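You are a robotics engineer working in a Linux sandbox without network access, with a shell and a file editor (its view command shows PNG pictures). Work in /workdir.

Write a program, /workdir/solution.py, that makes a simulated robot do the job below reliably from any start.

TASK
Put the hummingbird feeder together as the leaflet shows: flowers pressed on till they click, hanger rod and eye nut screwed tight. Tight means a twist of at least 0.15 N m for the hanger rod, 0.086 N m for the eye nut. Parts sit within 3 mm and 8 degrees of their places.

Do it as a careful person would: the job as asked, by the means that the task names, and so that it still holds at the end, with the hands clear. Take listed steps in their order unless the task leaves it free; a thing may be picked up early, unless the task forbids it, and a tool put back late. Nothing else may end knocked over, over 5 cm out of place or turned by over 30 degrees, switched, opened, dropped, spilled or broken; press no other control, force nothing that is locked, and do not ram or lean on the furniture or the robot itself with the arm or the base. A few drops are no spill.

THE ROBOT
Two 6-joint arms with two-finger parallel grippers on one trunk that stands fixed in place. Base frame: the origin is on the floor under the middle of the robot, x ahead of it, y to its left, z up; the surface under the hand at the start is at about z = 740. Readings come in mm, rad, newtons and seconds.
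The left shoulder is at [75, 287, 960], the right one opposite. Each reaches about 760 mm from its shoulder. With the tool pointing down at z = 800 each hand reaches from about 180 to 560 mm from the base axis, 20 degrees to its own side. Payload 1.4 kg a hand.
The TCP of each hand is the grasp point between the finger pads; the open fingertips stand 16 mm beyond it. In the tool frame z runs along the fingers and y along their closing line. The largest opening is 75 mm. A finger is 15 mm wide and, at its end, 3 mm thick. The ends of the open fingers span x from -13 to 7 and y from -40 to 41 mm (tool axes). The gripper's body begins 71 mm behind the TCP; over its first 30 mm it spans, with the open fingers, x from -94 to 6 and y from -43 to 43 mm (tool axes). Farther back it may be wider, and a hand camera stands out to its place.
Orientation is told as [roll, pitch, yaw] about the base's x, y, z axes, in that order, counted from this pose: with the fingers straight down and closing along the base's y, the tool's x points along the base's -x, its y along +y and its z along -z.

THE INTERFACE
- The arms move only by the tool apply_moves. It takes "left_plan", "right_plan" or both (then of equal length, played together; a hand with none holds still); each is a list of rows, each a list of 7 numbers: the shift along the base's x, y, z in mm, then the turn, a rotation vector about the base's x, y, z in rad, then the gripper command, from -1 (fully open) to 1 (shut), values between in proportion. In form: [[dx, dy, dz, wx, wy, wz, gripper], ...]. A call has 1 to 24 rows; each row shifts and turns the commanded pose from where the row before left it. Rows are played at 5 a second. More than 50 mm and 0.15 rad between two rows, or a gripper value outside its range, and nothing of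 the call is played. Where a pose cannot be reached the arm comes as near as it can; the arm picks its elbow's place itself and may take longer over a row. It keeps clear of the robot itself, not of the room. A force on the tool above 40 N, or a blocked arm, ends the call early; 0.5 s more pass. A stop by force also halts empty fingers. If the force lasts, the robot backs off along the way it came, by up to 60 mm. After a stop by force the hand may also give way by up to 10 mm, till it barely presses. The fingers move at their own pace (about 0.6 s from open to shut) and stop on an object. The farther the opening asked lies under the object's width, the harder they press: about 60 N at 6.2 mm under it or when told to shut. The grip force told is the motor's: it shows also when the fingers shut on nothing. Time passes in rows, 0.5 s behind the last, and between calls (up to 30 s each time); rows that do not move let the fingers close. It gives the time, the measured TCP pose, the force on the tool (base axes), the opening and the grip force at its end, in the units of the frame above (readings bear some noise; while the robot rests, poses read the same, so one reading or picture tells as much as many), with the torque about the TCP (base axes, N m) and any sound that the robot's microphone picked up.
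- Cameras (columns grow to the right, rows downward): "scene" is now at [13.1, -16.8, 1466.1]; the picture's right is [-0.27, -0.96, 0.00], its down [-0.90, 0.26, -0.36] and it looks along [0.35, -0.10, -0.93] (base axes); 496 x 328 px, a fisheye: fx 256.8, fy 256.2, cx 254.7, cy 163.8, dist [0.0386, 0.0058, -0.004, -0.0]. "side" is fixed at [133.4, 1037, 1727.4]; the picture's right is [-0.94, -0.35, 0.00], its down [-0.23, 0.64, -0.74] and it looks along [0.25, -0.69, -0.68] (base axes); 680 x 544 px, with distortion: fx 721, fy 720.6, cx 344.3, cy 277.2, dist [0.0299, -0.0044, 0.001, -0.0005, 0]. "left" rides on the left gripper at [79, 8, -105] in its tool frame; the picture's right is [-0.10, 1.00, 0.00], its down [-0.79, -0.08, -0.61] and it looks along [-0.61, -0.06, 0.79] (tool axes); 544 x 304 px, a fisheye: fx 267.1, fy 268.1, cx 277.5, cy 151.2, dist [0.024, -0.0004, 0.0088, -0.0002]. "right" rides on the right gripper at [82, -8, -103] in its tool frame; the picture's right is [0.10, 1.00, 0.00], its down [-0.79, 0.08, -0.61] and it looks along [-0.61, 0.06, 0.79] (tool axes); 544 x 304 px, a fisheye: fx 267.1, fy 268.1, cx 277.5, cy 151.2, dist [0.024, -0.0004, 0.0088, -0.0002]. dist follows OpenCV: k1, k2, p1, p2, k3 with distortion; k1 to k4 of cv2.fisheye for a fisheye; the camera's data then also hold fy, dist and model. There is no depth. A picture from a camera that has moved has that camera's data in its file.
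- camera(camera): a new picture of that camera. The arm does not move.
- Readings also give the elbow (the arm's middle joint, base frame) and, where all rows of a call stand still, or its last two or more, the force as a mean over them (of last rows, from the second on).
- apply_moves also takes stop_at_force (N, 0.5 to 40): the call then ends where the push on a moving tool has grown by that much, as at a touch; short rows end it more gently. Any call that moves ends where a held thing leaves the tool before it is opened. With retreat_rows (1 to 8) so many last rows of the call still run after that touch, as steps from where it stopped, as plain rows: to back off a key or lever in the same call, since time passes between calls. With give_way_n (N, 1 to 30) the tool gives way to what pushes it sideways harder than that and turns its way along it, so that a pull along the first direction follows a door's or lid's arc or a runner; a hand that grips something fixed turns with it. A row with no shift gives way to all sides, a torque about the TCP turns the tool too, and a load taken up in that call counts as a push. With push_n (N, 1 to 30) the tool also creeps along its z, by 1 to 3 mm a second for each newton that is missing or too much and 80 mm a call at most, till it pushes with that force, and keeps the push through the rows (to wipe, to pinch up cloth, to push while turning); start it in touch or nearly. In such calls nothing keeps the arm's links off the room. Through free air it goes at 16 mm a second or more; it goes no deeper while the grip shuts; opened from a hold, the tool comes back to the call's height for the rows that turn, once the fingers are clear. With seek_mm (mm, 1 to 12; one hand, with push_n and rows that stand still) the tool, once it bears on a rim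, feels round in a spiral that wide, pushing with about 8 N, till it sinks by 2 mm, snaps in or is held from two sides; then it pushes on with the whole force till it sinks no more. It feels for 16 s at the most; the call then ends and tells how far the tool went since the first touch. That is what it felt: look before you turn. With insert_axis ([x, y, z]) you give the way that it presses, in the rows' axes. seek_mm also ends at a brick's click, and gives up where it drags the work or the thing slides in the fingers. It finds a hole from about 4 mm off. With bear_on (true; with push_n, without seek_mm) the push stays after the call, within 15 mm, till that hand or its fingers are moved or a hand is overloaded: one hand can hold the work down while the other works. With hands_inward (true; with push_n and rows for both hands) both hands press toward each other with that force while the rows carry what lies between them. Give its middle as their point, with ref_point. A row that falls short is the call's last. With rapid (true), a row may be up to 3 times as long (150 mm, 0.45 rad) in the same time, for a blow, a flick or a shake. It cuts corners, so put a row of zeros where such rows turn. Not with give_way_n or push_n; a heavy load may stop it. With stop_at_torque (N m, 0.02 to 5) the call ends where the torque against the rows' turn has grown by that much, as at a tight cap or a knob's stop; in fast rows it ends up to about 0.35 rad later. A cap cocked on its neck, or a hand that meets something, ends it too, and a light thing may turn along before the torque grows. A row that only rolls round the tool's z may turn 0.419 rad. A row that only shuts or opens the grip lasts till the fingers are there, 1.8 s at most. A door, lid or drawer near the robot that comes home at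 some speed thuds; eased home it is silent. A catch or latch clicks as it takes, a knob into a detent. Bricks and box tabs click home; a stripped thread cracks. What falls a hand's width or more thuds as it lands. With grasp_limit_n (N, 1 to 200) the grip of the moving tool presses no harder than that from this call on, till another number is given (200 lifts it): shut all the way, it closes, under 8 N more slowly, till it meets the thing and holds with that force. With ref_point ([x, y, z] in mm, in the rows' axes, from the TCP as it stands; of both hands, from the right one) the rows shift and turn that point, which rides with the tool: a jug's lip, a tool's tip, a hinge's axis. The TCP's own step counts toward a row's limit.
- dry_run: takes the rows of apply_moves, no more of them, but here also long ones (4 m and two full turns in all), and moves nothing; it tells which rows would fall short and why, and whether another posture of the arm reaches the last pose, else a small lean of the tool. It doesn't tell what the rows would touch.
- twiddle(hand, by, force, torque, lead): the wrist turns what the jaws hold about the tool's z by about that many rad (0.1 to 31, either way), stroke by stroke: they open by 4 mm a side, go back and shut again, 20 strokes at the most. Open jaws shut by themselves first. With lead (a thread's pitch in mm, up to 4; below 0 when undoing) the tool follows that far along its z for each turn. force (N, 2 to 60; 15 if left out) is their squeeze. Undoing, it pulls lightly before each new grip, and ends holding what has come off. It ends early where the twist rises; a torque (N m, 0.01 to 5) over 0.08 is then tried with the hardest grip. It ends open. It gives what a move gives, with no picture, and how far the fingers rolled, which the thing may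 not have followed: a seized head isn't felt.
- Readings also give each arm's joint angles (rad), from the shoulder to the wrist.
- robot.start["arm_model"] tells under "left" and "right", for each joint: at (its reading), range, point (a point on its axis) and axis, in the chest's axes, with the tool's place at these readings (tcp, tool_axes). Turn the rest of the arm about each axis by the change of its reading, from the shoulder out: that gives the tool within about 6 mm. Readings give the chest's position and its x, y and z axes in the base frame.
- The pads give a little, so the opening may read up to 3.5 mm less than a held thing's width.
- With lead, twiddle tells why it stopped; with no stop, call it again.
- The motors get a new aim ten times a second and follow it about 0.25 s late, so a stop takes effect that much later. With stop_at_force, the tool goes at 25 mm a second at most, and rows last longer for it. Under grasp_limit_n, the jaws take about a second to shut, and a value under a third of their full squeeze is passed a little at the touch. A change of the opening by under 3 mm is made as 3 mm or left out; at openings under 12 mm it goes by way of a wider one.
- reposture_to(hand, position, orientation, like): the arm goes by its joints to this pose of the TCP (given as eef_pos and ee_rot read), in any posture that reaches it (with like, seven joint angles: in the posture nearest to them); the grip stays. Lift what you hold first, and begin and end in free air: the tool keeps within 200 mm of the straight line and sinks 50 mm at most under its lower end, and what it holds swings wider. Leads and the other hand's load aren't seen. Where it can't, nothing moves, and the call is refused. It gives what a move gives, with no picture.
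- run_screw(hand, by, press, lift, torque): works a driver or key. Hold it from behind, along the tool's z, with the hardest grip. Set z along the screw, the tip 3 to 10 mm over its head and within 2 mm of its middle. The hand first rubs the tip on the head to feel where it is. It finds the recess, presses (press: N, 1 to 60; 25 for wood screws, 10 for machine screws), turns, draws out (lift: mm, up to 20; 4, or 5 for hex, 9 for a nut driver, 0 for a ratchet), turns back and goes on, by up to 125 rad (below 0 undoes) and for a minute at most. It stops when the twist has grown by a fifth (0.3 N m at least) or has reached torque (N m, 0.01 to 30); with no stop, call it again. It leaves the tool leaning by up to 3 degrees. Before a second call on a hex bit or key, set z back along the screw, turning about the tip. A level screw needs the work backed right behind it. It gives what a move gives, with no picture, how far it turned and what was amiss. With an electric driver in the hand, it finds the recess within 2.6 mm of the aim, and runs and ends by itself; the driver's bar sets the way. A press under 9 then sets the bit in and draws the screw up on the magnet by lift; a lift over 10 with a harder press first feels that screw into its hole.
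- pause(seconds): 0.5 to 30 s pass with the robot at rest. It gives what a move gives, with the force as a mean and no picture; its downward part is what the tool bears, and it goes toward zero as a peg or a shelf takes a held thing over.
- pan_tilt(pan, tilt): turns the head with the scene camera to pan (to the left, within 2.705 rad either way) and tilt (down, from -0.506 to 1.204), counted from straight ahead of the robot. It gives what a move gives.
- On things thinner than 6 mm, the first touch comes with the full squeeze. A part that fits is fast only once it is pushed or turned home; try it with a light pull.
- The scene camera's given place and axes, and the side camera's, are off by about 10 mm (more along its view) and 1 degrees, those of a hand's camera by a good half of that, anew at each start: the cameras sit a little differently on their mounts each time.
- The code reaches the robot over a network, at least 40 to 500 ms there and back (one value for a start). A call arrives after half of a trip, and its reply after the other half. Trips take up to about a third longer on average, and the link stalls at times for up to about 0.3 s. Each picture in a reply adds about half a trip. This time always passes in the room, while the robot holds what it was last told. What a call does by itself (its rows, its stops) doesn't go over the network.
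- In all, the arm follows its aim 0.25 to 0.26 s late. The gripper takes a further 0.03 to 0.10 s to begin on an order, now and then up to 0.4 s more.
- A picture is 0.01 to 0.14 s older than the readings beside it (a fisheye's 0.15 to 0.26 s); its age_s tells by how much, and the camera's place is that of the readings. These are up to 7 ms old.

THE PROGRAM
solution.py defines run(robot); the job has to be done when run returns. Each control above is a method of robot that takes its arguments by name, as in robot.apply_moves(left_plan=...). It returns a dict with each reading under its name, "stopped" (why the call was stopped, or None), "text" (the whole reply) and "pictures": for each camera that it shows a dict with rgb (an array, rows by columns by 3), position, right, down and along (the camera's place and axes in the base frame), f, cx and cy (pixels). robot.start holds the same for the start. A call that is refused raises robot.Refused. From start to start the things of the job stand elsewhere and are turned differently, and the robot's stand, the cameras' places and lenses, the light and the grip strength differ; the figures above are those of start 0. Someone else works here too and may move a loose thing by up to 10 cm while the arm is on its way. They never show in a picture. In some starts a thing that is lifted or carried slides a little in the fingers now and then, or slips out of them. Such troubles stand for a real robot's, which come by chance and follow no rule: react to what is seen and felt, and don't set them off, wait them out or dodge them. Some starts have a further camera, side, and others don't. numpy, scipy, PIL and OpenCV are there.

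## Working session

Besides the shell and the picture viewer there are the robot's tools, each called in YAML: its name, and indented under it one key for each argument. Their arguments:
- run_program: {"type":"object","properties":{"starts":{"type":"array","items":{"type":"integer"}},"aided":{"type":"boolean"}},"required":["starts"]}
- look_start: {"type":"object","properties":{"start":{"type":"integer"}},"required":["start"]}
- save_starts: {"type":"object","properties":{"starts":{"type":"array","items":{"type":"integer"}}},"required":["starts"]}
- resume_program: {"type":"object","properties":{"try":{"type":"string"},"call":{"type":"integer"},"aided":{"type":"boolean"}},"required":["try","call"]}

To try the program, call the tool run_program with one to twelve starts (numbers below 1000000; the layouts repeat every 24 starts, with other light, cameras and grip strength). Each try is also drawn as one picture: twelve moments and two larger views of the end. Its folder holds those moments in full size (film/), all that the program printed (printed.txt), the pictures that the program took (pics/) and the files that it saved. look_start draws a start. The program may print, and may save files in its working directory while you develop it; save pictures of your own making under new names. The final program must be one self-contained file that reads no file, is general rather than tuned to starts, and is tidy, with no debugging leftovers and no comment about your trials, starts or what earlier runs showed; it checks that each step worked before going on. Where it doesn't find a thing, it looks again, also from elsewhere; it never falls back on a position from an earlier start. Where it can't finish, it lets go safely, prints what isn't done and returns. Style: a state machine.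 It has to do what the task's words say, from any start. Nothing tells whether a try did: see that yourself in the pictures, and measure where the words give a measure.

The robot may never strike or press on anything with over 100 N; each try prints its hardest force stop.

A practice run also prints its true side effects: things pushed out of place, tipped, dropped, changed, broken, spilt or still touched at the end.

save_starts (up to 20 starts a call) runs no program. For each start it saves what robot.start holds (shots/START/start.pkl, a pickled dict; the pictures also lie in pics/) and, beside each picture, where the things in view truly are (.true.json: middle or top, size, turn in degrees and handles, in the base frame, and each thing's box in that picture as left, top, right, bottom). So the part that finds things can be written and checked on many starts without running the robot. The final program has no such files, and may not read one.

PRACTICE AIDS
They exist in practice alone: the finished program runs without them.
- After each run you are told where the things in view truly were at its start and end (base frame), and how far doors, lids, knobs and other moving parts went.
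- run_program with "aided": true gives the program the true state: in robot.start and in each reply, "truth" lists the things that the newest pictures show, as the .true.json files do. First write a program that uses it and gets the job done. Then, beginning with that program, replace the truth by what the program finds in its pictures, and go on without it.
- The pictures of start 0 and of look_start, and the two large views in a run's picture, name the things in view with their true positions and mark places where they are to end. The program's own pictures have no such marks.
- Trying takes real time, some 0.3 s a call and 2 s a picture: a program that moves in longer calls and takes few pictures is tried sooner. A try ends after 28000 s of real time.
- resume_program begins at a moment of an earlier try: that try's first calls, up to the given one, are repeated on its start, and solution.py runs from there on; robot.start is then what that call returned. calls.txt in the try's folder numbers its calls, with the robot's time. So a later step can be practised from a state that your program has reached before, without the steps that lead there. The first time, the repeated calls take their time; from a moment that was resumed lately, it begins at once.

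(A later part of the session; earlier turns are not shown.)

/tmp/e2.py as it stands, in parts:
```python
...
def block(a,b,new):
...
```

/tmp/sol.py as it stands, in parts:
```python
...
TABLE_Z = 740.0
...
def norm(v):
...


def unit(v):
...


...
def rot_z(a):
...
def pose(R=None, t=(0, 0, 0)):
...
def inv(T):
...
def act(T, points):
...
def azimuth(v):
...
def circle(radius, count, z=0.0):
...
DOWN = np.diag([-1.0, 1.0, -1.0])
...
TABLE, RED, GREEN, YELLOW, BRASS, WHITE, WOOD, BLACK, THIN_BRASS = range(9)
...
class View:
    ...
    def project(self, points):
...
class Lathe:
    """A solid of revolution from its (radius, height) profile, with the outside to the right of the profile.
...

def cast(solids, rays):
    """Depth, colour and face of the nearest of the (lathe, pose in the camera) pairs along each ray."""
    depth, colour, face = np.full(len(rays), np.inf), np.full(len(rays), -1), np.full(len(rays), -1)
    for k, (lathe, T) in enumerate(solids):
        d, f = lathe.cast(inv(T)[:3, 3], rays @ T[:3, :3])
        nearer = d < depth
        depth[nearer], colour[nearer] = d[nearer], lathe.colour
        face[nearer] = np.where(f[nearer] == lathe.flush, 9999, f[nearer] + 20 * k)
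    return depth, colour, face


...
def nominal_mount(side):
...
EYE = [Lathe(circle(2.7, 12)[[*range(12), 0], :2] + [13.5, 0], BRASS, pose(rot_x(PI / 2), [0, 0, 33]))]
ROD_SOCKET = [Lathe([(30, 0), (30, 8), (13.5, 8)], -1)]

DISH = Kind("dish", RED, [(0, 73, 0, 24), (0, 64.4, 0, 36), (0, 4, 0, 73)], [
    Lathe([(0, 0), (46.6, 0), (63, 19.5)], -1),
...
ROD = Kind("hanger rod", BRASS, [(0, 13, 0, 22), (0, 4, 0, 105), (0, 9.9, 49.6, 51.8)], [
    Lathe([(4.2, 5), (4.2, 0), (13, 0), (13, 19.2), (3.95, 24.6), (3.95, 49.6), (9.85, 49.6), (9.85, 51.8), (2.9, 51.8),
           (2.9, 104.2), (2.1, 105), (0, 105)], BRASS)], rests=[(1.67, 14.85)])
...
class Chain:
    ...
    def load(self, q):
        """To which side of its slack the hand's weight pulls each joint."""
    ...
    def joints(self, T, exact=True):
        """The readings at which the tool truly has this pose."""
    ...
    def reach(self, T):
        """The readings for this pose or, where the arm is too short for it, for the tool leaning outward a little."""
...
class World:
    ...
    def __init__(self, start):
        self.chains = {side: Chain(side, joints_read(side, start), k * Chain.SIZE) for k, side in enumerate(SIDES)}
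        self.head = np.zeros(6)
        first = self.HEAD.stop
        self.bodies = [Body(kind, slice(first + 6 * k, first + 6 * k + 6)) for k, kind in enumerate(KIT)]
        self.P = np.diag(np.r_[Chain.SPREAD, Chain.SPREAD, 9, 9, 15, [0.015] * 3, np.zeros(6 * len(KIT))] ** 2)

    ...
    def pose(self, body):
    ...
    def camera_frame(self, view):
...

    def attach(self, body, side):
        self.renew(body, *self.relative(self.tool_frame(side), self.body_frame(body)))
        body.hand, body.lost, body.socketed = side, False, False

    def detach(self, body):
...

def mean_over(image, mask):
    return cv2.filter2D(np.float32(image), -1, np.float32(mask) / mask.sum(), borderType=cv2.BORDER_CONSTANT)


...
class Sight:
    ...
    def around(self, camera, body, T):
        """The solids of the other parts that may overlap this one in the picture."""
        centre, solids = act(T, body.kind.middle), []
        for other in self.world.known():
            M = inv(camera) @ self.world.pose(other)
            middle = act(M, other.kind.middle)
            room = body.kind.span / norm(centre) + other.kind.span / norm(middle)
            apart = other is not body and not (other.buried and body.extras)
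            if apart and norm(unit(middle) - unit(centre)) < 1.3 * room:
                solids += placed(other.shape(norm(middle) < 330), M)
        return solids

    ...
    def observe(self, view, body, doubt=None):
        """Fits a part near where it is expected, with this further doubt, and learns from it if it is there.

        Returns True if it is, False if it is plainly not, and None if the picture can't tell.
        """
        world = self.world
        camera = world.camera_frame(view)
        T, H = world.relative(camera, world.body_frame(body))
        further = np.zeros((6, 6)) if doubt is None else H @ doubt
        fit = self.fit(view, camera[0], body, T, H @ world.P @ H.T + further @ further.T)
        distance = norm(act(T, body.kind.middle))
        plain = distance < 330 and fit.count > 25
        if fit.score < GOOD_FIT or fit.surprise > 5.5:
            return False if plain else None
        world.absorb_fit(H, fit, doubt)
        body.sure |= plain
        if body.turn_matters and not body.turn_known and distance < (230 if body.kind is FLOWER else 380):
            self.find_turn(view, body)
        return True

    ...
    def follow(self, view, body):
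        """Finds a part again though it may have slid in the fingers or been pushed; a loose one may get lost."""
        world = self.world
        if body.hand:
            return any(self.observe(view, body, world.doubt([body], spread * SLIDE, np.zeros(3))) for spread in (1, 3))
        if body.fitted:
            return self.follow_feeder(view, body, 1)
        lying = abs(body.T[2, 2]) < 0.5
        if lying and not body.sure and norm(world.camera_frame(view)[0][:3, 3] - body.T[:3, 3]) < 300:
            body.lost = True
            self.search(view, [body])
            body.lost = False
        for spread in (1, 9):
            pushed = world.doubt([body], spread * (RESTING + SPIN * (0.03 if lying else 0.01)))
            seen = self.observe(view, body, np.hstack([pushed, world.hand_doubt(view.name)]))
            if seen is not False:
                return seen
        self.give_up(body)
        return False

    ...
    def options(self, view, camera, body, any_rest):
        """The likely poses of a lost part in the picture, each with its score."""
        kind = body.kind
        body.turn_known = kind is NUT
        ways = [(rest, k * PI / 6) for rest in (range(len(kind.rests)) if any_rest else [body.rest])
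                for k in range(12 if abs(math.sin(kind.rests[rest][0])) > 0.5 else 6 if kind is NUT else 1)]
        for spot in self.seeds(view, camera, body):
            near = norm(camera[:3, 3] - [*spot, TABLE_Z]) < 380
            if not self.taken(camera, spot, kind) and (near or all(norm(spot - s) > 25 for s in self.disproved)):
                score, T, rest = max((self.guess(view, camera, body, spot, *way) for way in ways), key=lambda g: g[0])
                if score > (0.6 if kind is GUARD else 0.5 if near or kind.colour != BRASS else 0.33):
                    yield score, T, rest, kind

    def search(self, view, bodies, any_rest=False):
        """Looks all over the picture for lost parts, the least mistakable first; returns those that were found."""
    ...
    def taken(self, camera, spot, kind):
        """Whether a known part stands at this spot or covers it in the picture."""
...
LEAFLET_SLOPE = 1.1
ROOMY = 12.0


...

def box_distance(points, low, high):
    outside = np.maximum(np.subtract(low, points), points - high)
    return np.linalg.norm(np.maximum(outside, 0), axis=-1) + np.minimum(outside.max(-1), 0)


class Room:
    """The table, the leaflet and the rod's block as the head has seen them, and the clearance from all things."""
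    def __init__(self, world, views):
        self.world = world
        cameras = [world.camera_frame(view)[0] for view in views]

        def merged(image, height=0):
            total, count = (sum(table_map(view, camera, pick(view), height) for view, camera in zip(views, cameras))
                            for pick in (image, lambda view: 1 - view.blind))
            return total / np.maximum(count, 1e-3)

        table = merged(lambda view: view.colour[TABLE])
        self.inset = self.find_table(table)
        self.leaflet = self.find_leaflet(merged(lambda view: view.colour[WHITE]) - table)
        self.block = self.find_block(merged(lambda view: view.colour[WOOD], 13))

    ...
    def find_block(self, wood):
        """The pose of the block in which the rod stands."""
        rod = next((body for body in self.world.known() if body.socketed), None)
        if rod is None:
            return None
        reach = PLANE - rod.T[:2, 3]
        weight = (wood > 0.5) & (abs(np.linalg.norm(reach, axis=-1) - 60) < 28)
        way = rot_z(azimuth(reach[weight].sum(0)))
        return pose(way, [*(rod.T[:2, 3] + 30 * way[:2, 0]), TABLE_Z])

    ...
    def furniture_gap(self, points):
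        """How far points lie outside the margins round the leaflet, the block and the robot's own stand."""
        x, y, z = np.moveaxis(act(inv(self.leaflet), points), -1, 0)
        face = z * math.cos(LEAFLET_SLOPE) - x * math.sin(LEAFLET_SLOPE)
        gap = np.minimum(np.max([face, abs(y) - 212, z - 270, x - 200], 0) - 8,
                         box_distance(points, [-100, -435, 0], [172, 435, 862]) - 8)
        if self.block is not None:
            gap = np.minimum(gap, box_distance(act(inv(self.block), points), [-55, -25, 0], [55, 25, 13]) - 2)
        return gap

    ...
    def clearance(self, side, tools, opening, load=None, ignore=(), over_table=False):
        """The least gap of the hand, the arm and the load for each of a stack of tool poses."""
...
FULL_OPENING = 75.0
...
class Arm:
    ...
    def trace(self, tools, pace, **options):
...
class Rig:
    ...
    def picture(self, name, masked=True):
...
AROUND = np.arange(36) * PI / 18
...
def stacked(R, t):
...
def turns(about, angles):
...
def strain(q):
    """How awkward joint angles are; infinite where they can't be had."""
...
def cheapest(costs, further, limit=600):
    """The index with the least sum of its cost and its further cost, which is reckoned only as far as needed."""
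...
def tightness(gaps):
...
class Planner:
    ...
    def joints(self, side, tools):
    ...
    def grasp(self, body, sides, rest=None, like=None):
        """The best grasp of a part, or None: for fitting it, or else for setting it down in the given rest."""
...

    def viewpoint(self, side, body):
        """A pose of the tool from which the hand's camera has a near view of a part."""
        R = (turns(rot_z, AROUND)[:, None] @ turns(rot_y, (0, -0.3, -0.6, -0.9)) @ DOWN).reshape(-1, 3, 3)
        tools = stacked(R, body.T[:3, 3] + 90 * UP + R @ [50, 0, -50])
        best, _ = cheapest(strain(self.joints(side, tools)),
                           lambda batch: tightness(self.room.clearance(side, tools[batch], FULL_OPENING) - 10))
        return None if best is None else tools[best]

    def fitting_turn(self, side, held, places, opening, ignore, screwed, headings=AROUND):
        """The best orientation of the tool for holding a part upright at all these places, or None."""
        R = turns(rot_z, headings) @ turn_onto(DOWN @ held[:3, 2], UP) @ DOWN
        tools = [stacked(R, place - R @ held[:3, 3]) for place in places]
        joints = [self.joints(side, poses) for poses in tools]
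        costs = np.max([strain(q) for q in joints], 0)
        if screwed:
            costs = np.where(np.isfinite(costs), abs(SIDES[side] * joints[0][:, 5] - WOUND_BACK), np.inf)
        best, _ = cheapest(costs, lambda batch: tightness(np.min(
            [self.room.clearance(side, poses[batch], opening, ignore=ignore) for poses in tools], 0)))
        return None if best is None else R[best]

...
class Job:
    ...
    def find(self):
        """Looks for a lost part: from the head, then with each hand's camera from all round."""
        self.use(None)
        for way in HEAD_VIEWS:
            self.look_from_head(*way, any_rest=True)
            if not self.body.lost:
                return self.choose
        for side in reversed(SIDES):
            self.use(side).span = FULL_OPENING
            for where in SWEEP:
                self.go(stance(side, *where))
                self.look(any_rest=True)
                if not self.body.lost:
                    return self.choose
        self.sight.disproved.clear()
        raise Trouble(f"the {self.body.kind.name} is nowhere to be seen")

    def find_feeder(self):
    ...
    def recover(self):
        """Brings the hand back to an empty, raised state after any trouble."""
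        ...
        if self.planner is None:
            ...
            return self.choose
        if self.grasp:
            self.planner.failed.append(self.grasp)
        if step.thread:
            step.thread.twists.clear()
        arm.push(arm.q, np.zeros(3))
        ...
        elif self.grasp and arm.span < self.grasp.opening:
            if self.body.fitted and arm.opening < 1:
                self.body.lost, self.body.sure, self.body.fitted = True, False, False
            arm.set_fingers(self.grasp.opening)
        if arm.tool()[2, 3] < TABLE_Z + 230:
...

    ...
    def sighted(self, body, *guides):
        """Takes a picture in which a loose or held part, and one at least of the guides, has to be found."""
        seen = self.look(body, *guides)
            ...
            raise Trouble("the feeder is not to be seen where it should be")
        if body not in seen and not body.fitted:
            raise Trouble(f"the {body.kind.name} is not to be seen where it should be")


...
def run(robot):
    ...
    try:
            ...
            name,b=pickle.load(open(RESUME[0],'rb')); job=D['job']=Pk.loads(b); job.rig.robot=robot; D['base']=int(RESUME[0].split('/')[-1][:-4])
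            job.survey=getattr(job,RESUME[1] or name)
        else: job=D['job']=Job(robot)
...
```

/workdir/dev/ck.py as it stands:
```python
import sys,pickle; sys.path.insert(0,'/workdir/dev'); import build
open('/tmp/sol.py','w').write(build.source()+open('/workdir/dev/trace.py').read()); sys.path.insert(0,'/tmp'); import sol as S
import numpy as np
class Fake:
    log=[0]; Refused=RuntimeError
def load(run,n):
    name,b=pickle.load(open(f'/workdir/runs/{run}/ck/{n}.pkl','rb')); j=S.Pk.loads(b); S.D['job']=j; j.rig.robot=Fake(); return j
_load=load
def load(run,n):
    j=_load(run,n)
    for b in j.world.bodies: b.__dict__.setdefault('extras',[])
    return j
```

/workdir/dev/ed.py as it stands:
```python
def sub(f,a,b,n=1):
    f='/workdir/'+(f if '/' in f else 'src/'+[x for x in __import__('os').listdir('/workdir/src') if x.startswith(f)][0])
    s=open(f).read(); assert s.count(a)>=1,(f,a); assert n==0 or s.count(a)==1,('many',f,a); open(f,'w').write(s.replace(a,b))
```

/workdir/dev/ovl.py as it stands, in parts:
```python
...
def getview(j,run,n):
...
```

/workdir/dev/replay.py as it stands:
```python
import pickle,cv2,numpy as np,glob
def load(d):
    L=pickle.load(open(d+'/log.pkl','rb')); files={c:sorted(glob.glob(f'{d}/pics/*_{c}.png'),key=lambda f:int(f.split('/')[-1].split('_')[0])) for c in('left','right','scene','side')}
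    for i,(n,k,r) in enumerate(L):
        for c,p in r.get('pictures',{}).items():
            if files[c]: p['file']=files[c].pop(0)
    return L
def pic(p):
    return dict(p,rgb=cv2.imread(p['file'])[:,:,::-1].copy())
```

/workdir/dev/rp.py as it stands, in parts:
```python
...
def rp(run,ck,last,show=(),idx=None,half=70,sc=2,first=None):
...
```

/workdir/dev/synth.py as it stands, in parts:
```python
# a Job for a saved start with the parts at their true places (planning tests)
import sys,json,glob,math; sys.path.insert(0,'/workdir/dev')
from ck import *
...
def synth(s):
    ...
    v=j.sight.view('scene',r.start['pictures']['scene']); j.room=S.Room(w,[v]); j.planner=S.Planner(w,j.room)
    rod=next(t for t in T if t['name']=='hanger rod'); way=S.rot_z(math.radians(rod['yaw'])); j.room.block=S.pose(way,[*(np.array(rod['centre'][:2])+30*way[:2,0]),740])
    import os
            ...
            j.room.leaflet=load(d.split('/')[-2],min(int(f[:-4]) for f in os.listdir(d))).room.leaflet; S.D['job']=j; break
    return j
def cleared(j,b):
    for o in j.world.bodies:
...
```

View /tmp/m.png

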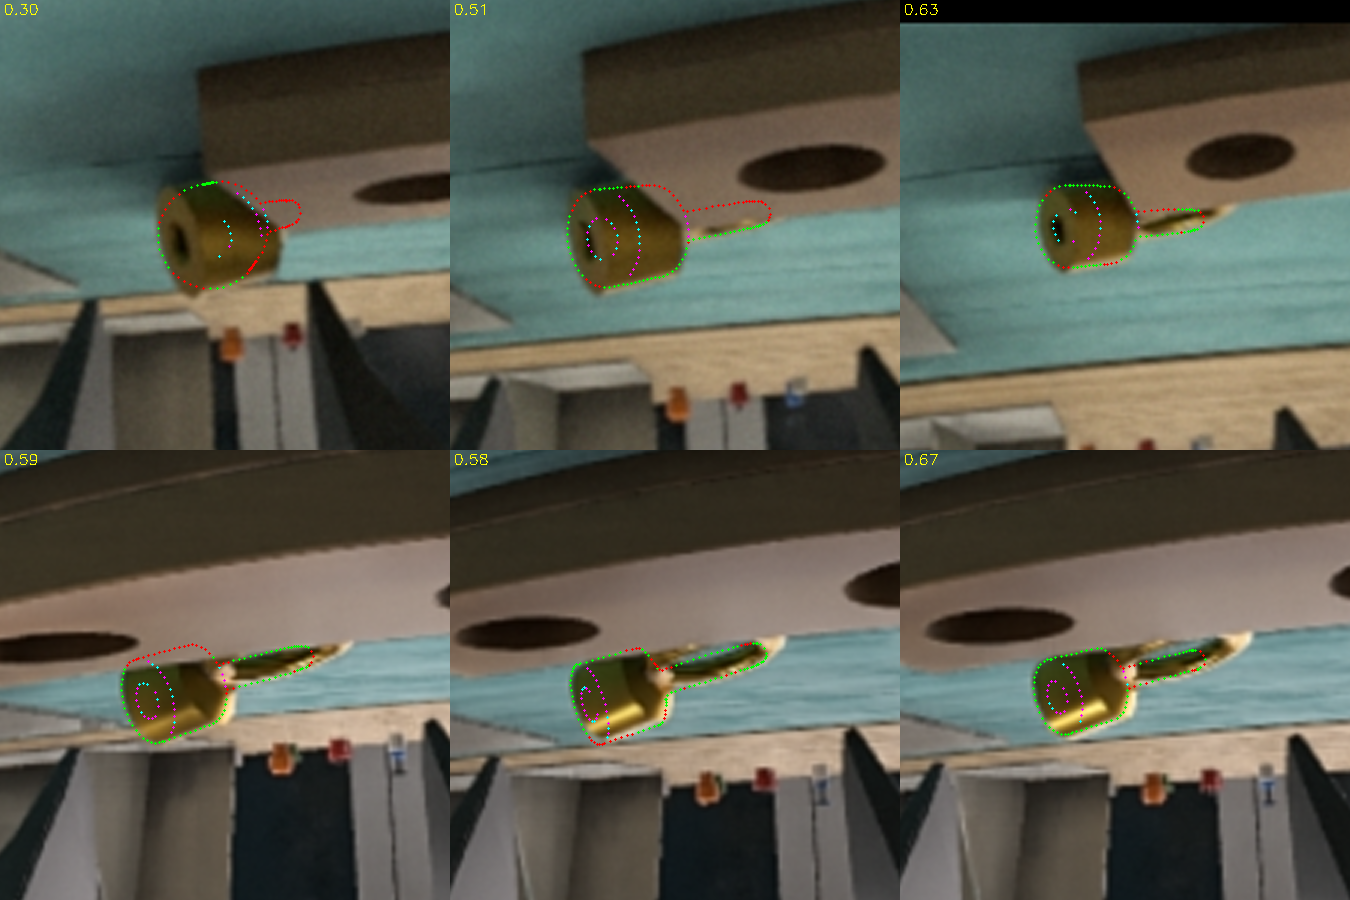

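```bash
cd /workdir && cat > /tmp/e3.py <<'EOF'
import sys; sys.path.insert(0,'/workdir/dev')
from ed import sub
sub('p2','''def cast(solids, rays):
    """Depth, colour and face of the nearest of the (lathe, pose in the camera) pairs along each ray."""''','''class Box:
    """A solid between two corners, which only hides what is behind it."""

    colour = flush = -1

    def __init__(self, low, high):
        self.corners = np.array([low, high], float)

    def cast(self, eye, rays):
        crossings = (self.corners[:, None] - eye) / np.where(rays == 0, 1e-12, rays)
        near, far = crossings.min(0).max(1), crossings.max(0).min(1)
        return np.where((0 < near) & (near < far), near, np.inf), np.zeros(len(rays), int)

    def distance(self, points):
        outside = np.maximum(self.corners[0] - points, points - self.corners[1])
        return np.linalg.norm(np.maximum(outside, 0), axis=-1) + np.minimum(outside.max(-1), 0)


def cast(solids, rays):
    """Depth, colour and face of the nearest of the (solid, pose in the camera) pairs along each ray."""''')
sub('p2','''    for k, (lathe, T) in enumerate(solids):
        d, f = lathe.cast(inv(T)[:3, 3], rays @ T[:3, :3])
        nearer = d < depth
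        depth[nearer], colour[nearer] = d[nearer], lathe.colour
        face[nearer] = np.where(f[nearer] == lathe.flush''','''    for k, (solid, T) in enumerate(solids):
        d, f = solid.cast(inv(T)[:3, 3], rays @ T[:3, :3])
        nearer = d < depth
        depth[nearer], colour[nearer] = d[nearer], solid.colour
        face[nearer] = np.where(f[nearer] == solid.flush''')
sub('p3','''ROD_SOCKET = [Lathe([(30, 0), (30, 8), (13.5, 8)], -1)]
''','''ROD_SOCKET = [Lathe([(30, 0), (30, 8), (13.5, 8)], -1)]
BLOCK = Box([-54, -23, 0], [54, 23, 13.5])
''')
sub('p4','''        self.head = np.zeros(6)
''','''        self.head = np.zeros(6)
        self.block = None
''')
sub('p5','''        """The solids of the other parts that may overlap this one in the picture."""
        centre, solids = act(T, body.kind.middle), []
''','''        """The solids of the other things that may overlap this part in the picture."""
        centre, solids = act(T, body.kind.middle), []
        if self.world.block is not None and not body.socketed:
            solids.append((BLOCK, inv(camera) @ self.world.block))
''')
sub('p6','''def box_distance(points, low, high):
    outside = np.maximum(np.subtract(low, points), points - high)
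    return np.linalg.norm(np.maximum(outside, 0), axis=-1) + np.minimum(outside.max(-1), 0)


''','')
sub('p6','''ROOMY = 12.0
''','''STAND = Box([-100, -435, 0], [172, 435, 862])
ROOMY = 12.0
''')
sub('p6','        self.block = self.find_block','        world.block = self.find_block')
sub('p6','''        gap = np.minimum(np.max([face, abs(y) - 212, z - 270, x - 200], 0) - 8,
                         box_distance(points, [-100, -435, 0], [172, 435, 862]) - 8)
        if self.block is not None:
            gap = np.minimum(gap, box_distance(act(inv(self.block), points), [-55, -25, 0], [55, 25, 13]) - 2)
''','''        gap = np.minimum(np.max([face, abs(y) - 212, z - 270, x - 200], 0), STAND.distance(points)) - 8
        if self.world.block is not None:
            gap = np.minimum(gap, BLOCK.distance(act(inv(self.world.block), points)) - 1)
''')
s=open('/workdir/src/p8_plan.py').read(); a=s.index('    def viewpoint('); b=s.index('    def fitting_turn(')
open('/workdir/src/p8_plan.py','w').write(s[:a]+'''    def viewpoint(self, side, body):
        """A pose of the tool from which the hand's camera has a near and steep view of a part."""
        R = (turns(rot_z, AROUND)[:, None, None] @ turns(rot_y, -0.1 * np.arange(10))[:, None]
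             @ turns(rot_z, np.linspace(-1.6, 1.6, 5)) @ DOWN).reshape(-1, 3, 3)
        ahead = np.array([-25, 0, 115])
        tools = stacked(R, act(body.T, body.kind.middle) - R @ ahead)
        flatness = 1 + (R @ unit(ahead - nominal_mount(side)[:3, 3]))[:, 2]
        best, _ = cheapest(strain(self.joints(side, tools)) + 4 * flatness,
                           lambda batch: tightness(self.room.clearance(side, tools[batch], FULL_OPENING) - 10))
        return None if best is None else tools[best]

'''+s[b:])
sub('p9','''        if self.grasp:
            return self.pick
        if not self.body.sure:
''','''        if self.grasp and (self.body.sure or self.grasp.R[2, 2] < -0.85):
            return self.pick
        if not self.body.sure:
''')
sub('p9','''        """Takes a picture in which a loose or held part, and one at least of the guides, has to be found."""''','''        """Takes a picture that has to show one at least of the guides, and the part unless it is merely hidden."""''')
sub('p9','        if body not in seen and not body.fitted:','        if body not in seen and (body.hand or body.lost or not body.sure):')
sub('p9','''            if self.body.fitted and arm.opening < 1:
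                self.body.lost, self.body.sure, self.body.fitted = True, False, False
''','''            if arm.opening < 1:
                self.body.lost, self.body.sure, self.body.fitted = self.body.fitted, False, False
''')
sub('p5','''            if not self.taken(camera, spot, kind) and (near or''','''            grazing = unit(camera[:3, 3] - [*spot, TABLE_Z])[2] < 0.4
            if not grazing and not self.taken(camera, spot, kind) and (near or''')
sub('p5','''        if lying and not body.sure and norm(world.camera_frame(view)[0][:3, 3] - body.T[:3, 3]) < 300:''','''        if lying and not body.sure and norm(world.camera_frame(view)[0][:3, 3] - body.T[:3, 3]) < 330:''')
sub('dev/synth.py','j.room.block=','w.block=')
sub('dev/trace.py',"            job.survey=getattr","            job.world.__dict__.setdefault('block',getattr(job.room,'block',None))\n            job.survey=getattr")
sub('dev/ck.py',"    return j\n" if False else "    for b in j.world.bodies: b.__dict__.setdefault('extras',[])\n","    j.world.__dict__.setdefault('block',getattr(j.room,'block',None))\n    for b in j.world.bodies: b.__dict__.setdefault('extras',[])\n")
EOF
python /tmp/e3.py; cat > /tmp/t8.py <<'EOF'
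import sys,time,os; sys.path.insert(0,'/workdir/dev')
from ck import *
from sol import *
np.set_printoptions(precision=2,suppress=True,linewidth=200)
for s,x,y,a in ((9,698,384,-79),(11,691,295,-88),(12,620,503,-94),(13,597,356,-101),(16,645,362,-59),(18,697,402,-92),(21,638,499,-54),(23,714,427,-63)):
    run=f'020_start{s}'; j=load(run,min(int(f[:-4]) for f in os.listdir(f'/workdir/runs/{run}/ck'))); B=j.world.block
    n=j.world.bodies[11]; v=j.planner.viewpoint('left',n)
    print(s,B[:2,3]-[x,y]-30*rot_z(np.radians(a))[:2,0],round(np.degrees(azimuth(B[:,0]))-a,1),'nut',n.sure,act(n.T,n.kind.middle),round(np.degrees(azimuth(n.T[:,0]))),j.world.chains['left'].joints(v))
EOF
python /tmp/t8.py; grep -n "PICK nut" runs/020_start9/trace.txt | head -1; sed -n 583,588p runs/020_start9/calls.txt | cut -c1-100
```

```text
9 [-6.74  5.2 ] -4.9 nut False [742.49 314.98 747.55] 162 [ 0.1   1.11  0.84  0.63  1.81 -1.12]
11 [-4.11  6.34] -6.1 nut False [756.69 250.95 747.41] -163 [ 0.18  1.1   0.96  0.48  1.76 -1.28]
12 [-6.71  3.89] -4.5 nut False [705.98 335.46 747.63] 120 [ 0.09  1.08  0.82  0.78  1.82 -1.04]
13 [-1.4  -0.95] -4.5 nut False [614.9  -72.47 747.65] 73 [ 0.69  1.12  0.75  0.79  1.75 -1.27]
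16 [-7.9   4.01] -6.8 nut False [717.23 511.68 747.12] -171 [-0.27  1.17  0.66  0.78  1.6  -1.49]
18 [-2.7  -3.67] -6.6 nut False [578.73 242.8  747.17] 45 [ 0.21  1.05  0.74  1.25  1.73 -0.51]
21 [ 0.43 -6.3 ] -7.5 nut False [648.83 318.6  747.47] -137 [ 0.1   1.12  0.7   1.1   1.82 -0.86]
23 [-9.21  8.52] -4.8 nut False [691.82 569.52 747.56] 135 [-0.27  1.14  0.79  0.65  1.81 -1.21]
359: 585 PICK nut t=1107 left rest 1 hold [0. 0. 7.] lean 0.85 cant 0.00 cost 3.5
583 1104.3 s apply_moves
584 1106.9 s apply_moves
585 1107.0 s camera
586 1110.9 s apply_moves
587 1114.5 s apply_moves
588 1118.6 s apply_moves
```

```bash
cd /workdir && cat > /tmp/e4.py <<'EOF'
import sys; sys.path.insert(0,'/workdir/dev')
from ed import sub
sub('p3','Box([-54, -23, 0], [54, 23, 13.5])','Box([-23, -22.5, 0], [83, 22.5, 13])')
sub('p6','view.colour[WOOD], 13)','view.colour[WOOD], 7)')
sub('p6','''        """The pose of the block in which the rod stands."""''','''        """The pose of the block, with its origin under the hole in which the rod stands."""''')
sub('p6','''        way = rot_z(azimuth(reach[weight].sum(0)))
        return pose(way, [*(rod.T[:2, 3] + 30 * way[:2, 0]), TABLE_Z])''','''        return pose(rot_z(azimuth(reach[weight].sum(0))), [*rod.T[:2, 3], TABLE_Z])''')
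sub('p4','''    def attach(self, body, side):
''','''    def attach(self, body, side):
        if body.socketed and self.block is not None:
            self.block[:2, 3] = body.T[:2, 3]
''')
sub('p5','''            grazing = unit(camera[:3, 3] - [*spot, TABLE_Z])[2] < 0.4
            if not grazing and not self.taken(camera, spot, kind) and (near or all(norm(spot - s) > 25 for s in self.disproved)):
''','''            disproved = not near and any(norm(spot - other) < 25 for other in self.disproved)
            if from_above(camera, spot) and not disproved and not self.taken(camera, spot, kind):
''')
sub('p5','''def mean_over(''','''def from_above(camera, spot):
    """Whether a camera looks down on a spot steeply enough to tell how far off it is."""
    return unit(camera[:3, 3] - [*spot, TABLE_Z])[2] > 0.45


def mean_over(''')
sub('p5','        body.sure |= plain\n','        body.sure |= plain and from_above(camera[0], world.pose(body)[:2, 3])\n')
sub('p9','''        self.sight.disproved.clear()
''','''        self.sight.disproved.clear()
        self.body.socketed = self.body.kind is ROD and not self.body.socketed
''')
sub('dev/synth.py',"S.pose(way,[*(np.array(rod['centre'][:2])+30*way[:2,0]),740])","S.pose(way,[*rod['centre'][:2],740])")
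sub('dev/trace.py',"job.world.__dict__.setdefault('block',getattr(job.room,'block',None))","if hasattr(job.room,'block'): job.world.block=job.room.block@pose(rot_z(0.095),[-30,0,0]); del job.room.block")
sub('dev/ck.py',"j.world.__dict__.setdefault('block',getattr(j.room,'block',None))","if hasattr(j.room,'block'): j.world.block=j.room.block@S.pose(S.rot_z(0.095),[-30,0,0])")
EOF
python /tmp/e4.py; cat > /tmp/t9.py <<'EOF'
import sys; sys.path.insert(0,'/workdir/dev')
from rp import *
ims=rp('020_start11',556,578,show=(562,565,578),idx=11,half=70,sc=3)
cv2.imwrite('/tmp/m.png',np.hstack(ims))
EOF
rm -f /tmp/m.png; python /tmp/t9.py | cut -c1-200; grep -n "PICK rod\|PICK guar" runs/020_start{9,11}/trace.txt
```

```text
562 [764.5 230.9 753.7] [-312.3  923.4 -223.1] [('nut', 0.68, 3.3, [0.5, 3.2, 1.2])]
565 [764.5 230.9 753.7] [-312.3  923.4 -223.1] [('nut', 0.46, 3.0, [-0.8, 3.2, 0.4]), ('nut', 0.44, 2.6, [-2.5, 2.7, 6.0])]
568 [764.5 230.9 753.7] [-312.3  923.4 -223.1] []
570 [764.5 230.9 753.7] [-312.3  923.4 -223.1] []
573 [764.5 230.9 753.7] [-312.3  923.4 -223.1] []
575 [764.5 230.9 753.7] [-312.3  923.4 -223.1] []
578 [764.5 230.9 753.7] [-312.3  923.4 -223.1] []
runs/020_start9/trace.txt:235: 343 PICK rod t=583 left rest 0 hold [ 0.   0.  50.7] lean 0.70 cant 0.00 cost 1.6
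runs/020_start9/trace.txt:252: 374 PICK rod t=642 left rest None hold [ 0.   0.  50.7] lean 0.00 cant 0.00 cost 0.0
runs/020_start9/trace.txt:323: 528 PICK guar t=996 left rest None hold [ 0.  0. 27.] lean 0.00 cant 0.00 cost 0.0
runs/020_start11/trace.txt:225: 323 PICK rod t=553 left rest 0 hold [ 0.   0.  50.7] lean 0.75 cant 0.00 cost 1.7
runs/020_start11/trace.txt:242: 351 PICK rod t=603 left rest None hold [ 0.   0.  50.7] lean 0.00 cant 0.00 cost 0.0
runs/020_start11/trace.txt:313: 498 PICK guar t=940 left rest None hold [ 0.  0. 27.] lean 0.00 cant 0.00 cost 0.0
```

View /tmp/m.png

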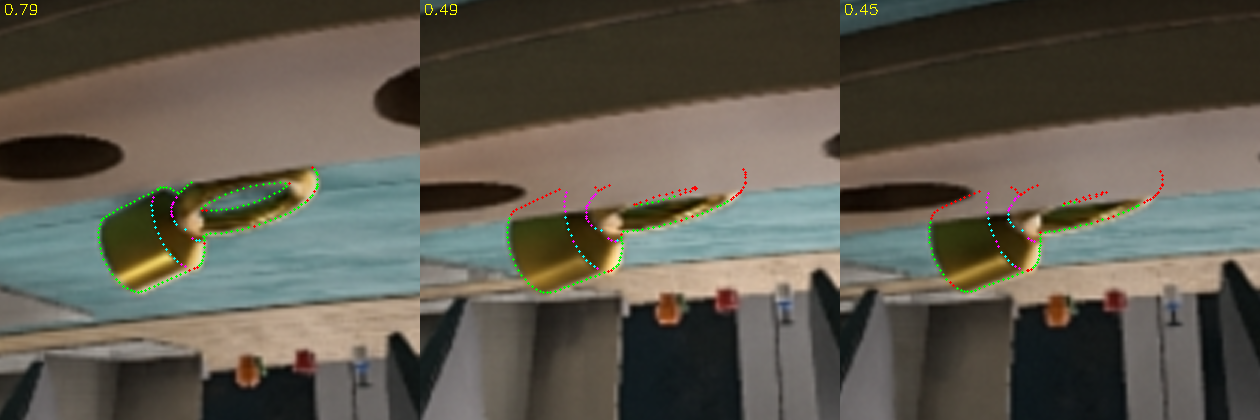

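```bash
cd /workdir && python - <<'EOF'
import json,glob
n=0
for f in sorted(glob.glob('shots/*/pics/*.true.json')):
    for t in json.load(open(f))['things']:
        if 'block' in t['name'] and n<3: print(f,t); n+=1
EOF
rm -f /tmp/m.png; python dev/mont.py /tmp/m.png 2 1.3 1 runs/020_start11/pics/565_left.png runs/020_start11/pics/562_left.png runs/020_start9/pics/608_left.png runs/020_start9/pics/35[0-9]_left.png 2>&1 | tail -1; ls runs/020_start9/pics/35*png
```

```text
shots/16/pics/000_left.true.json {'name': 'drilled block', 'centre': [660.0, 336.0, 746.0], 'size': [110.0, 50.0, 13.0], 'yaw': -59.0, 'tilt': 0, 'foot_top_z': [740.0, 753.0], 'box': [308, 187, 355, 229]}
shots/16/pics/000_right.true.json {'name': 'drilled block', 'centre': [660.0, 336.0, 746.0], 'size': [110.0, 50.0, 13.0], 'yaw': -59.0, 'tilt': 0, 'foot_top_z': [740.0, 753.0], 'box': [493, 207, 527, 234]}
shots/16/pics/000_scene.true.json {'name': 'drilled block', 'centre': [660.0, 336.0, 746.0], 'size': [110.0, 50.0, 13.0], 'yaw': -59.0, 'tilt': 0, 'foot_top_z': [740.0, 753.0]}
TypeError: 'NoneType' object is not subscriptable
runs/020_start9/pics/350_right.png
runs/020_start9/pics/355_right.png
runs/020_start9/pics/357_right.png
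```

View /tmp/m.png

```text
The path /tmp/m.png does not exist. Please provide a valid path.
```

```bash
cd /workdir && python - <<'EOF'
import sys; sys.path.insert(0,'/workdir/dev')
from ed import sub
sub('p3','Box([-23, -22.5, 0], [83, 22.5, 13])','Box([-27, -27, 0], [87, 27, 14])')
EOF
cat > /tmp/t9.py <<'EOF'
import sys; sys.path.insert(0,'/workdir/dev')
from rp import *
import itertools
out=[]
for run,n in (('020_start11',565),('020_start9',608)):
    j=load(run,n); v=getview(j,run,n); cam=j.world.camera_frame(v)[0]; im=np.uint8(v.rgb[:,:,::-1]).copy(); print(cam[:3,3],j.world.block[:3,3])
    C=[np.array(c) for c in itertools.product((-25,85),(-25,25),(0,13))]
    for a,b in itertools.combinations(C,2):
        if (a!=b).sum()==1:
            for p in v.project(S.act(S.inv(cam)@j.world.block,np.linspace(a,b,30))): cv2.circle(im,tuple(p.round().astype(int)),1,(0,0,255),-1)
    out.append(im[::-1,::-1])
cv2.imwrite('/tmp/m.png',np.hstack(out))
EOF
rm -f /tmp/m.png; python /tmp/t9.py
```

```text
[598.5 284.  771.5] [690.1 301.3 740. ]
[566.  298.8 819.5] [693.8 389.6 740. ]
```

View /tmp/m.png

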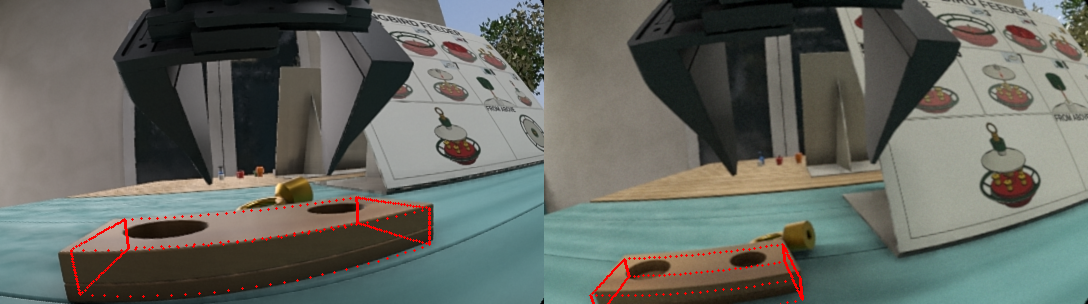

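```bash
cd /workdir && cat > dev/stat.py <<'EOF'
# per run: taps per fit, picks, troubles, last twists
import sys,re,glob
for d in sorted(glob.glob(f'/workdir/runs/{sys.argv[1]}_start*'),key=lambda d:int(d.split('start')[1])):
    out=[];cur=None;tw=[];last=None
    for l in open(d+'/trace.txt'):
        w=l.split()
        if len(w)<2: continue
        if w[1]=='FIT': cur=[w[2][:2],0]; out.append(cur)
        elif w[1]=='dip' and cur: cur[1]+=1
        elif w[1] in('PICK','PRESS','LEAVE','REGRIP'):
            cur=None
            if w[1]=='LEAVE' and last: out.append(['('+last+')','']); last=None
        elif w[1]=='SET_DOWN': out.append(['~'+w[2][:2],''])
        elif w[1] in('TROUBLE','INSPECT','FIND','FIND_FEEDER'): out.append([w[1][:4],'@'+w[0]])
        elif w[1]=='twists': last=' '.join(re.findall(r'(\.\d\d)\(',l)[-2:])+' '+re.search(r'turned (\d+)',l)[1]
    print(d.split('start')[1],' '.join(f'{a}{b}' for a,b in out))
EOF
python dev/stat.py 020; for s in 13 23; do grep -n -B7 -A7 "TROUBLE" runs/020_start$s/trace.txt | cut -c1-175 | cut -d- -f2- | head -52; done
```

```text
9 ~fl ~di ri1 co1 fl1 fl1 TROU@208 fl1 ~fl fl1 ~fl fl1 ~ro ro1 (.34 .39 38) gu1 mo1 TROU@593 TROU@596 TROU@601 INSP@606 TROU@614 TROU@622 TROU@631 FIND@634 INSP@640 FIND@642 INSP@651 TROU@655 TROU@667 TROU@673
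11 ~di ri1 ~co co1 fl1 ~fl fl1 fl1 fl1 ~fl fl1 ~ro ro1 (.31 .29 38) gu1 mo1 TROU@565 TROU@570 TROU@578 TROU@583 TROU@594 TROU@602 TROU@612 TROU@620 TROU@628 TROU@637 TROU@645 TROU@655
12 ~fl ~di ri1 co1 fl1 fl1 ~fl fl1 fl1 fl1 ~ro ro1 (.30 .30 38) gu1 ~mo mo1 ~nu ~nu nu1 (.22 .23 38)
13 ~di TROU@47 ~di ri1 co1 fl1 ~fl fl1 fl1 fl1 ~fl fl1 ~ro ro1 (.33 .31 38) gu1 mo1 ~nu TROU@594 ~nu ~nu ~nu ~nu ~nu ~nu ~nu ~nu TROU@806 ~nu ~nu nu1 (.25 .21 38)
16 ~di ri1 co1 fl1 ~fl fl1 fl1 fl1 fl1 ~ro ro1 (.29 .34 39) gu1 mo1 ~nu ~nu ~nu nu1 (.23 .27 38)
18 ~di ri1 co1 ~fl fl1 fl1 fl1 fl1 ~fl fl1 ~ro ro2 (.30 .31 38) TROU@488 ~gu gu1 ~mo mo2 ~nu ~nu ~nu nu1 (.18 .29 38)
21 ~co ~fl ~di ri1 co1 fl1 fl1 fl1 ~fl fl1 ~fl fl1 ~ro ro1 (.35 .34 39) gu1 mo1 ~nu ~nu nu1 (.26 .22 38)
23 ~di ri1 co1 fl1 fl1 fl1 ~fl fl1 ~fl fl1 ~ro ro1 (.28 .28 38) gu1 mo1 ~nu TROU@554 FIND@558 ~nu ~nu nu1 (.18 .22 38)
  43   settled [ 0.2  0.7  0.6 -6.1  1.1  8.6] 
  44   fingers 0.0 7.0 49.3 
  45   glide [0.9 0.4 5.2]  [2.2, 2.1, -2.9]
  46   look right 0.1s dish:0.87/69/0.5 +5  inhand [ 5.9 -0.1 60.8] [-101.7    2.5 -994.8] 
  46 SET_DOWN dish t=87
  46   berth [300.  40.] [ 0.6  0.8 -9.9]
  47    !! [] stopped in row 6 (right hand): the held thing left the tool; the commanded pose is now the measured one
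29:  47 TROUBLE Trouble('the right arm was stopped: stopped in row 6 (right hand): the held thing left the tool; the commanded pose is now the measured one')
  47 RECOVER dish t=90
  49   fingers 22.0 22.0 0.0 
  50   glide [-1.5 -1.2  6.8]  [1.5, -1.0, -1.4]
  51   look right 0.1s  +5   
  51 PICK dish t=98 right rest 0 hold [ 0.  0. 62.] lean 0.15 cant 0.00 cost 0.2
  54   look right 0.1s dish:0.84/91/1.9 +4   
  57   look right 0.1s dish:0.85/87/1.3 +4   
-
 590   settled [  0.2  -0.4  -1.  -19.  -13.6 -24.9] 
 591   fingers 0.0 19.0 34.2 
 592   glide [ 5.6  2.3 14.3]  [-0.3, 0.1, -2.7]
 593   look right 0.0s nut:0.52/28/1.4 +1  inhand [2.9 0.1 4.2] [-719.9  -75.8  689.9] 
 593 SET_DOWN nut t=1190
 593   berth [ 270 -140] [-0.1  5.  -8.6]
 594    !! [] stopped in row 6 (right hand): the held thing left the tool; the commanded pose is now the measured one
362: 594 TROUBLE Trouble('the right arm was stopped: stopped in row 6 (right hand): the held thing left the tool; the commanded pose is now the measured one')
 594 RECOVER nut t=1193
 596   fingers 38.8 39.0 0.1 
 597   glide [1.9 1.5 7.6]  [0.4, 0.3, -2.4]
 598   look right 0.5s  +1   
 598 PICK nut t=1200 right rest 1 hold [ 0.  0. 33.] lean 0.55 cant 0.00 cost 1.6
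 601   look right 0.0s nut:0.68/168/1.2 +1   
 604   look right 0.0s nut:0.72/132/1.4 +1   
-
 800   look left 0.0s nut:0.76/202/0.3 +1   
 801   glide [-0.8  1.3 -2.3]  [-1.2, 5.6, 1.1]
 802   look left 0.0s nut:0.79/206/0.5 +1   
 803   settled [-0.8  0.9 -0.5  7.3  3.  -0.4] 
 804   dip  [-1.8, 5.9, 4.1]
 805   fingers 0.0 32.3 34.7 
 806    !! [] stopped in row 8 (left hand): the held thing left the tool; the commanded pose is now the measured one
514: 806 TROUBLE Trouble('the left arm was stopped: stopped in row 8 (left hand): the held thing left the tool; the commanded pose is now the measured one')
 806 RECOVER nut t=1548
 808   fingers 46.4 46.1 0.1 
 809   glide [ 0.5 -0.9  2.3]  [0.1, -0.9, -2.4]
 810   look left 0.5s  +1   
 810 PICK nut t=1555 left rest 1 hold [0. 0. 7.] lean 0.10 cant 0.00 cost 0.5
 813   look left 0.0s nut:0.76/196/1.2 +1   
 816   look left 0.0s nut:0.77/206/0.4 +1   
 550   dip  [-2.7, -0.6, 2.1]
 551   fingers 0.0 32.3 35.6 
 552   glide [ 6.3  2.4 17.1]  [5.8, 2.4, -2.4]
 553   look left 0.0s nut:0.68/93/1.8 +1  inhand [-19.    0.7  34.2] [ 716.7  -28.3 -696.8] 
 553 SET_DOWN nut t=1028
 553   berth [450 460] [ 2.7 -6.6 -7. ]
 554    !! ['heard: thud'] stopped in row 9 (left hand): the held thing left the tool; the commanded pose is now the measured one
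348: 554 TROUBLE Trouble('the left arm was stopped: stopped in row 9 (left hand): the held thing left the tool; the commanded pose is now the measured one')
 554 RECOVER nut t=1031
 556   fingers 46.4 46.7 0.1 
 557   glide [-1.1 -0.7  6.5]  [-1.3, 0.2, -1.4]
 558   look left 0.0s  +0 lost nut  
 558 FIND nut t=1038
 562   look scene 0.4s  +1   
 562 PICK nut t=1045 left rest 1 hold [-3.9 -2.  24.9] lean 0.75 cant 0.00 cost 2.9
```

```bash
cd /workdir && for s in 13 16 18 23; do echo == $s; awk '/PICK nut/{f=1} /FIT nut/{f=0} f' runs/020_start$s/trace.txt | grep "PICK\|berth\|TROU\|fingers 0" | sed 's/ t=[0-9]*//; s/cant 0.00 //; s/Trouble.*//' | awk '/PICK/{printf "\n"} {$1=($2=="PICK"?$1:""); printf "%s",$0}' | cut -c1-170; done
```

```text
== 13

577 PICK nut right rest 1 hold [0. 0. 7.] lean 0.55 cost 1.5 fingers 0.0 19.0 34.2 berth [ 270 -140] [-0.1 5. -8.6] TROUBLE
598 PICK nut right rest 1 hold [ 0. 0. 33.] lean 0.55 cost 1.6 fingers 0.0 32.2 34.7 berth [ 270 -140] [-0.9 5. -8.6]
622 PICK nut left rest 1 hold [ 0. 0. 33.] lean 0.10 cost 0.5 fingers 0.0 32.4 35.5 berth [ 270 -140] [ 0.4 -0.8 -10. ]
651 PICK nut left rest 1 hold [ 0. 0. 33.] lean 0.05 cost 0.4 fingers 0.0 32.4 35.1 berth [ 270 -140] [ 0.1 -0.2 -10. ]
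678 PICK nut left rest 1 hold [ 0. 0. 33.] lean 0.10 cost 0.4 fingers 0.0 32.3 35.7 berth [ 270 -140] [ 0.4 -0.6 -10. ]
704 PICK nut left rest 1 hold [ 0. 0. 33.] lean 0.10 cost 0.4 fingers 0.0 32.4 35.7 berth [ 270 -140] [ 0.4 -0.7 -10. ]
728 PICK nut left rest 1 hold [ 0. 0. 33.] lean 0.10 cost 0.4 fingers 0.0 32.5 34.9 berth [ 270 -140] [ 0.5 -0.8 -10. ]
752 PICK nut left rest 1 hold [ 0. 0. 33.] lean 0.10 cost 0.4 fingers 0.0 32.4 34.3 berth [ 270 -140] [ 0.3 -0.8 -10. ]
774 PICK nut left rest 1 hold [ 0. 0. 33.] lean 0.10 cost 0.4 fingers 0.0 32.4 35.7 berth [ 270 -140] [ 0.4 -0.7 -10. ]
795 PICK nut left rest 1 hold [ 0. 0. 33.] lean 0.05 cost 0.4 fingers 0.0 32.3 34.7 TROUBLE
810 PICK nut left rest 1 hold [0. 0. 7.] lean 0.10 cost 0.5 fingers 0.0 19.2 34.2 berth [490 140] [ 1. -0.4 -9.9]
832 PICK nut left rest 0 hold [ 0. 0. 33.] lean 0.90 cost 3.2 fingers 0.0 32.3 35.6 berth [430 200] [-2.5 -6.8 -6.9]
858 PICK nut left rest None hold [ 0. 0. 36.] lean 0.00 cost 0.0 fingers 0.0 4.8 38.9
== 16

528 PICK nut left rest 1 hold [ 0. -2. 24.] lean 0.92 cost 4.1 fingers 0.0 49.6 35.9 berth [510 480] [ 2.7 7.2 -6.4]
558 PICK nut left rest 1 hold [ 0. 0. 33.] lean 0.00 cost 0.5 fingers 0.0 32.3 36.4 berth [510 460] [ -0.1 -0.2 -10. ]
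579 PICK nut left rest 0 hold [ 0. 0. 33.] lean 0.92 cost 3.3 fingers 0.0 32.3 36.2 berth [430 440] [-3.2 6.2 -7.2]
610 PICK nut left rest None hold [ 0. 0. 36.] lean 0.00 cost 0.0 fingers 0.0 4.8 51.2
== 18

605 PICK nut left rest 1 hold [0. 0. 7.] lean 0.15 cost 0.6 fingers 0.0 19.0 36.4 berth [510 260] [-0.5 -1.5 -9.9]
633 PICK nut left rest 1 hold [0. 0. 7.] lean 0.05 cost 0.7 fingers 0.0 19.1 36.1 berth [490 280] [ -0.3 0.1 -10. ]
655 PICK nut left rest 0 hold [ 0. 0. 33.] lean 0.90 cost 3.3 fingers 0.0 32.2 36.3 berth [470 280] [ 0.1 7.2 -7. ]
677 PICK nut left rest None hold [ 0. 0. 36.] lean 0.00 cost 0.0 fingers 0.0 4.8 52.9
== 23

536 PICK nut left rest 0 hold [ 0. 0. 33.] lean 0.90 cost 3.3 fingers 0.0 32.3 35.6 berth [450 460] [ 2.7 -6.6 -7. ] TROUBLE
562 PICK nut left rest 1 hold [-3.9 -2. 24.9] lean 0.75 cost 2.9 fingers 0.0 32.0 34.9 berth [510 480] [ 5.6 1. -8.3]
593 PICK nut left rest 0 hold [ 0. 0. 33.] lean 0.92 cost 4.8 fingers 0.0 32.3 35.1 berth [390 440] [ 1.5 -6.7 -7.2]
621 PICK nut left rest None hold [ 0. 0. 36.] lean 0.00 cost 0.0 fingers 0.0 4.8 36.5
```

```bash
cd /workdir && python - <<'EOF'
import re,glob,numpy as np
np.set_printoptions(precision=1,suppress=True)
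for f in sorted(glob.glob('runs/0[12][09]_start*/trace.txt')):
    cur=None; row=[]
    for l in open(f):
        if ' PICK ' in l:
            if row: print(f[5:16],cur,' -> '.join(row))
            row=[]; cur=None
            m=re.search(r'PICK nut \S+ \w+ rest (\w+) hold \[(.*?)\] lean (\S+)',l)
            if m and m[1]=='0': cur=(l.split()[0],m[3]); pt=np.array(m[2].split(),float)
        m=re.search(r'inhand \[(.*?)\] \[(.*?)\]',l)
        if cur and m:
            o,a=np.array(m[1].split(),float),np.array(m[2].split(),float)/1e3
            row.append(f"{(o+a*pt[2])[::2]} {np.arctan2(a[0],-a[2]):.2f}")
    if row: print(f[5:16],cur,' -> '.join(row))
EOF
python - <<'EOF'
import re,glob,numpy as np
# in-hand slides between successive looks
for f in sorted(glob.glob('/workdir/runs/020_start*/trace.txt')):
    last=None; out=[]
    for l in open(f):
        if ' PICK ' in l or 'fingers' in l: last=None
        m=re.search(r'inhand \[(.*?)\] \[(.*?)\]',l)
        if m:
            o=np.array(m[1].split(),float)
            if last is not None and np.linalg.norm(o-last)>1.5: out.append(l.split()[0]+l.split()[4][:4]+str((o-last).round(0)))
            last=o
    print(f[14:25],' '.join(out))
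EOF
```

```text
019_start10 ('560', '0.90') [ 3.8 12.5] 0.91 -> [ 4.  12.2] 0.91
019_start13 ('547', '0.90') [6.5 8.7] 0.80 -> [6.4 8.1] 0.77
019_start19 ('553', '0.90') [ 4.7 11.2] 0.83 -> [ 5.4 10.3] 0.82
019_start4/ ('588', '0.90') [ 4.3 11.6] 0.81 -> [7.4 6.4] 0.78
019_start7/ ('559', '0.90') [5.5 9.6] 0.80 -> [6.8 8. ] 0.79
020_start12 ('611', '0.90') [ 5.2 10. ] 0.81 -> [6.6 8.3] 0.80
020_start13 ('832', '0.90') [ 4.5 11.6] 0.81 -> [6.  9.3] 0.80
020_start16 ('579', '0.92') [6.3 8.3] 0.77 -> [7.9 6. ] 0.76
020_start18 ('655', '0.90') [ 3.  13.4] 0.80 -> [ 2.4 14. ] 0.77
020_start21 ('640', '0.90') [5.7 9.8] 0.80 -> [5.9 9.1] 0.74
020_start23 ('536', '0.90') [ 4.7 11.2] 0.80
020_start23 ('593', '0.92') [6.7 7.5] 0.76 -> [9.  4.3] 0.75
020_start11 
020_start12 342rod:[-2. -0.  1.] 627nut:[ 2.  0. -1.]
020_start13 383rod:[-1. -0.  2.] 386rod:[ 1.  0. -2.] 562guar[-1.  0. -2.] 851nut:[ 2.  0. -2.]
020_start16 351rod:[-1. -0.  3.] 552nut:[ 1.  0. -2.] 599nut:[ 2.  0. -2.]
020_start18 359rod:[-1. -0.  3.] 361rod:[ 1.  0. -2.]
020_start21 402rod:[-2. -0. -1.] 655nut:[2. 0. 1.]
020_start23 330rod:[ 4.  0. -3.] 610nut:[ 3. -0. -3.]
020_start9/ 367rod:[-2. -0.  1.] 391rod:[-1.  0.  1.]
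```

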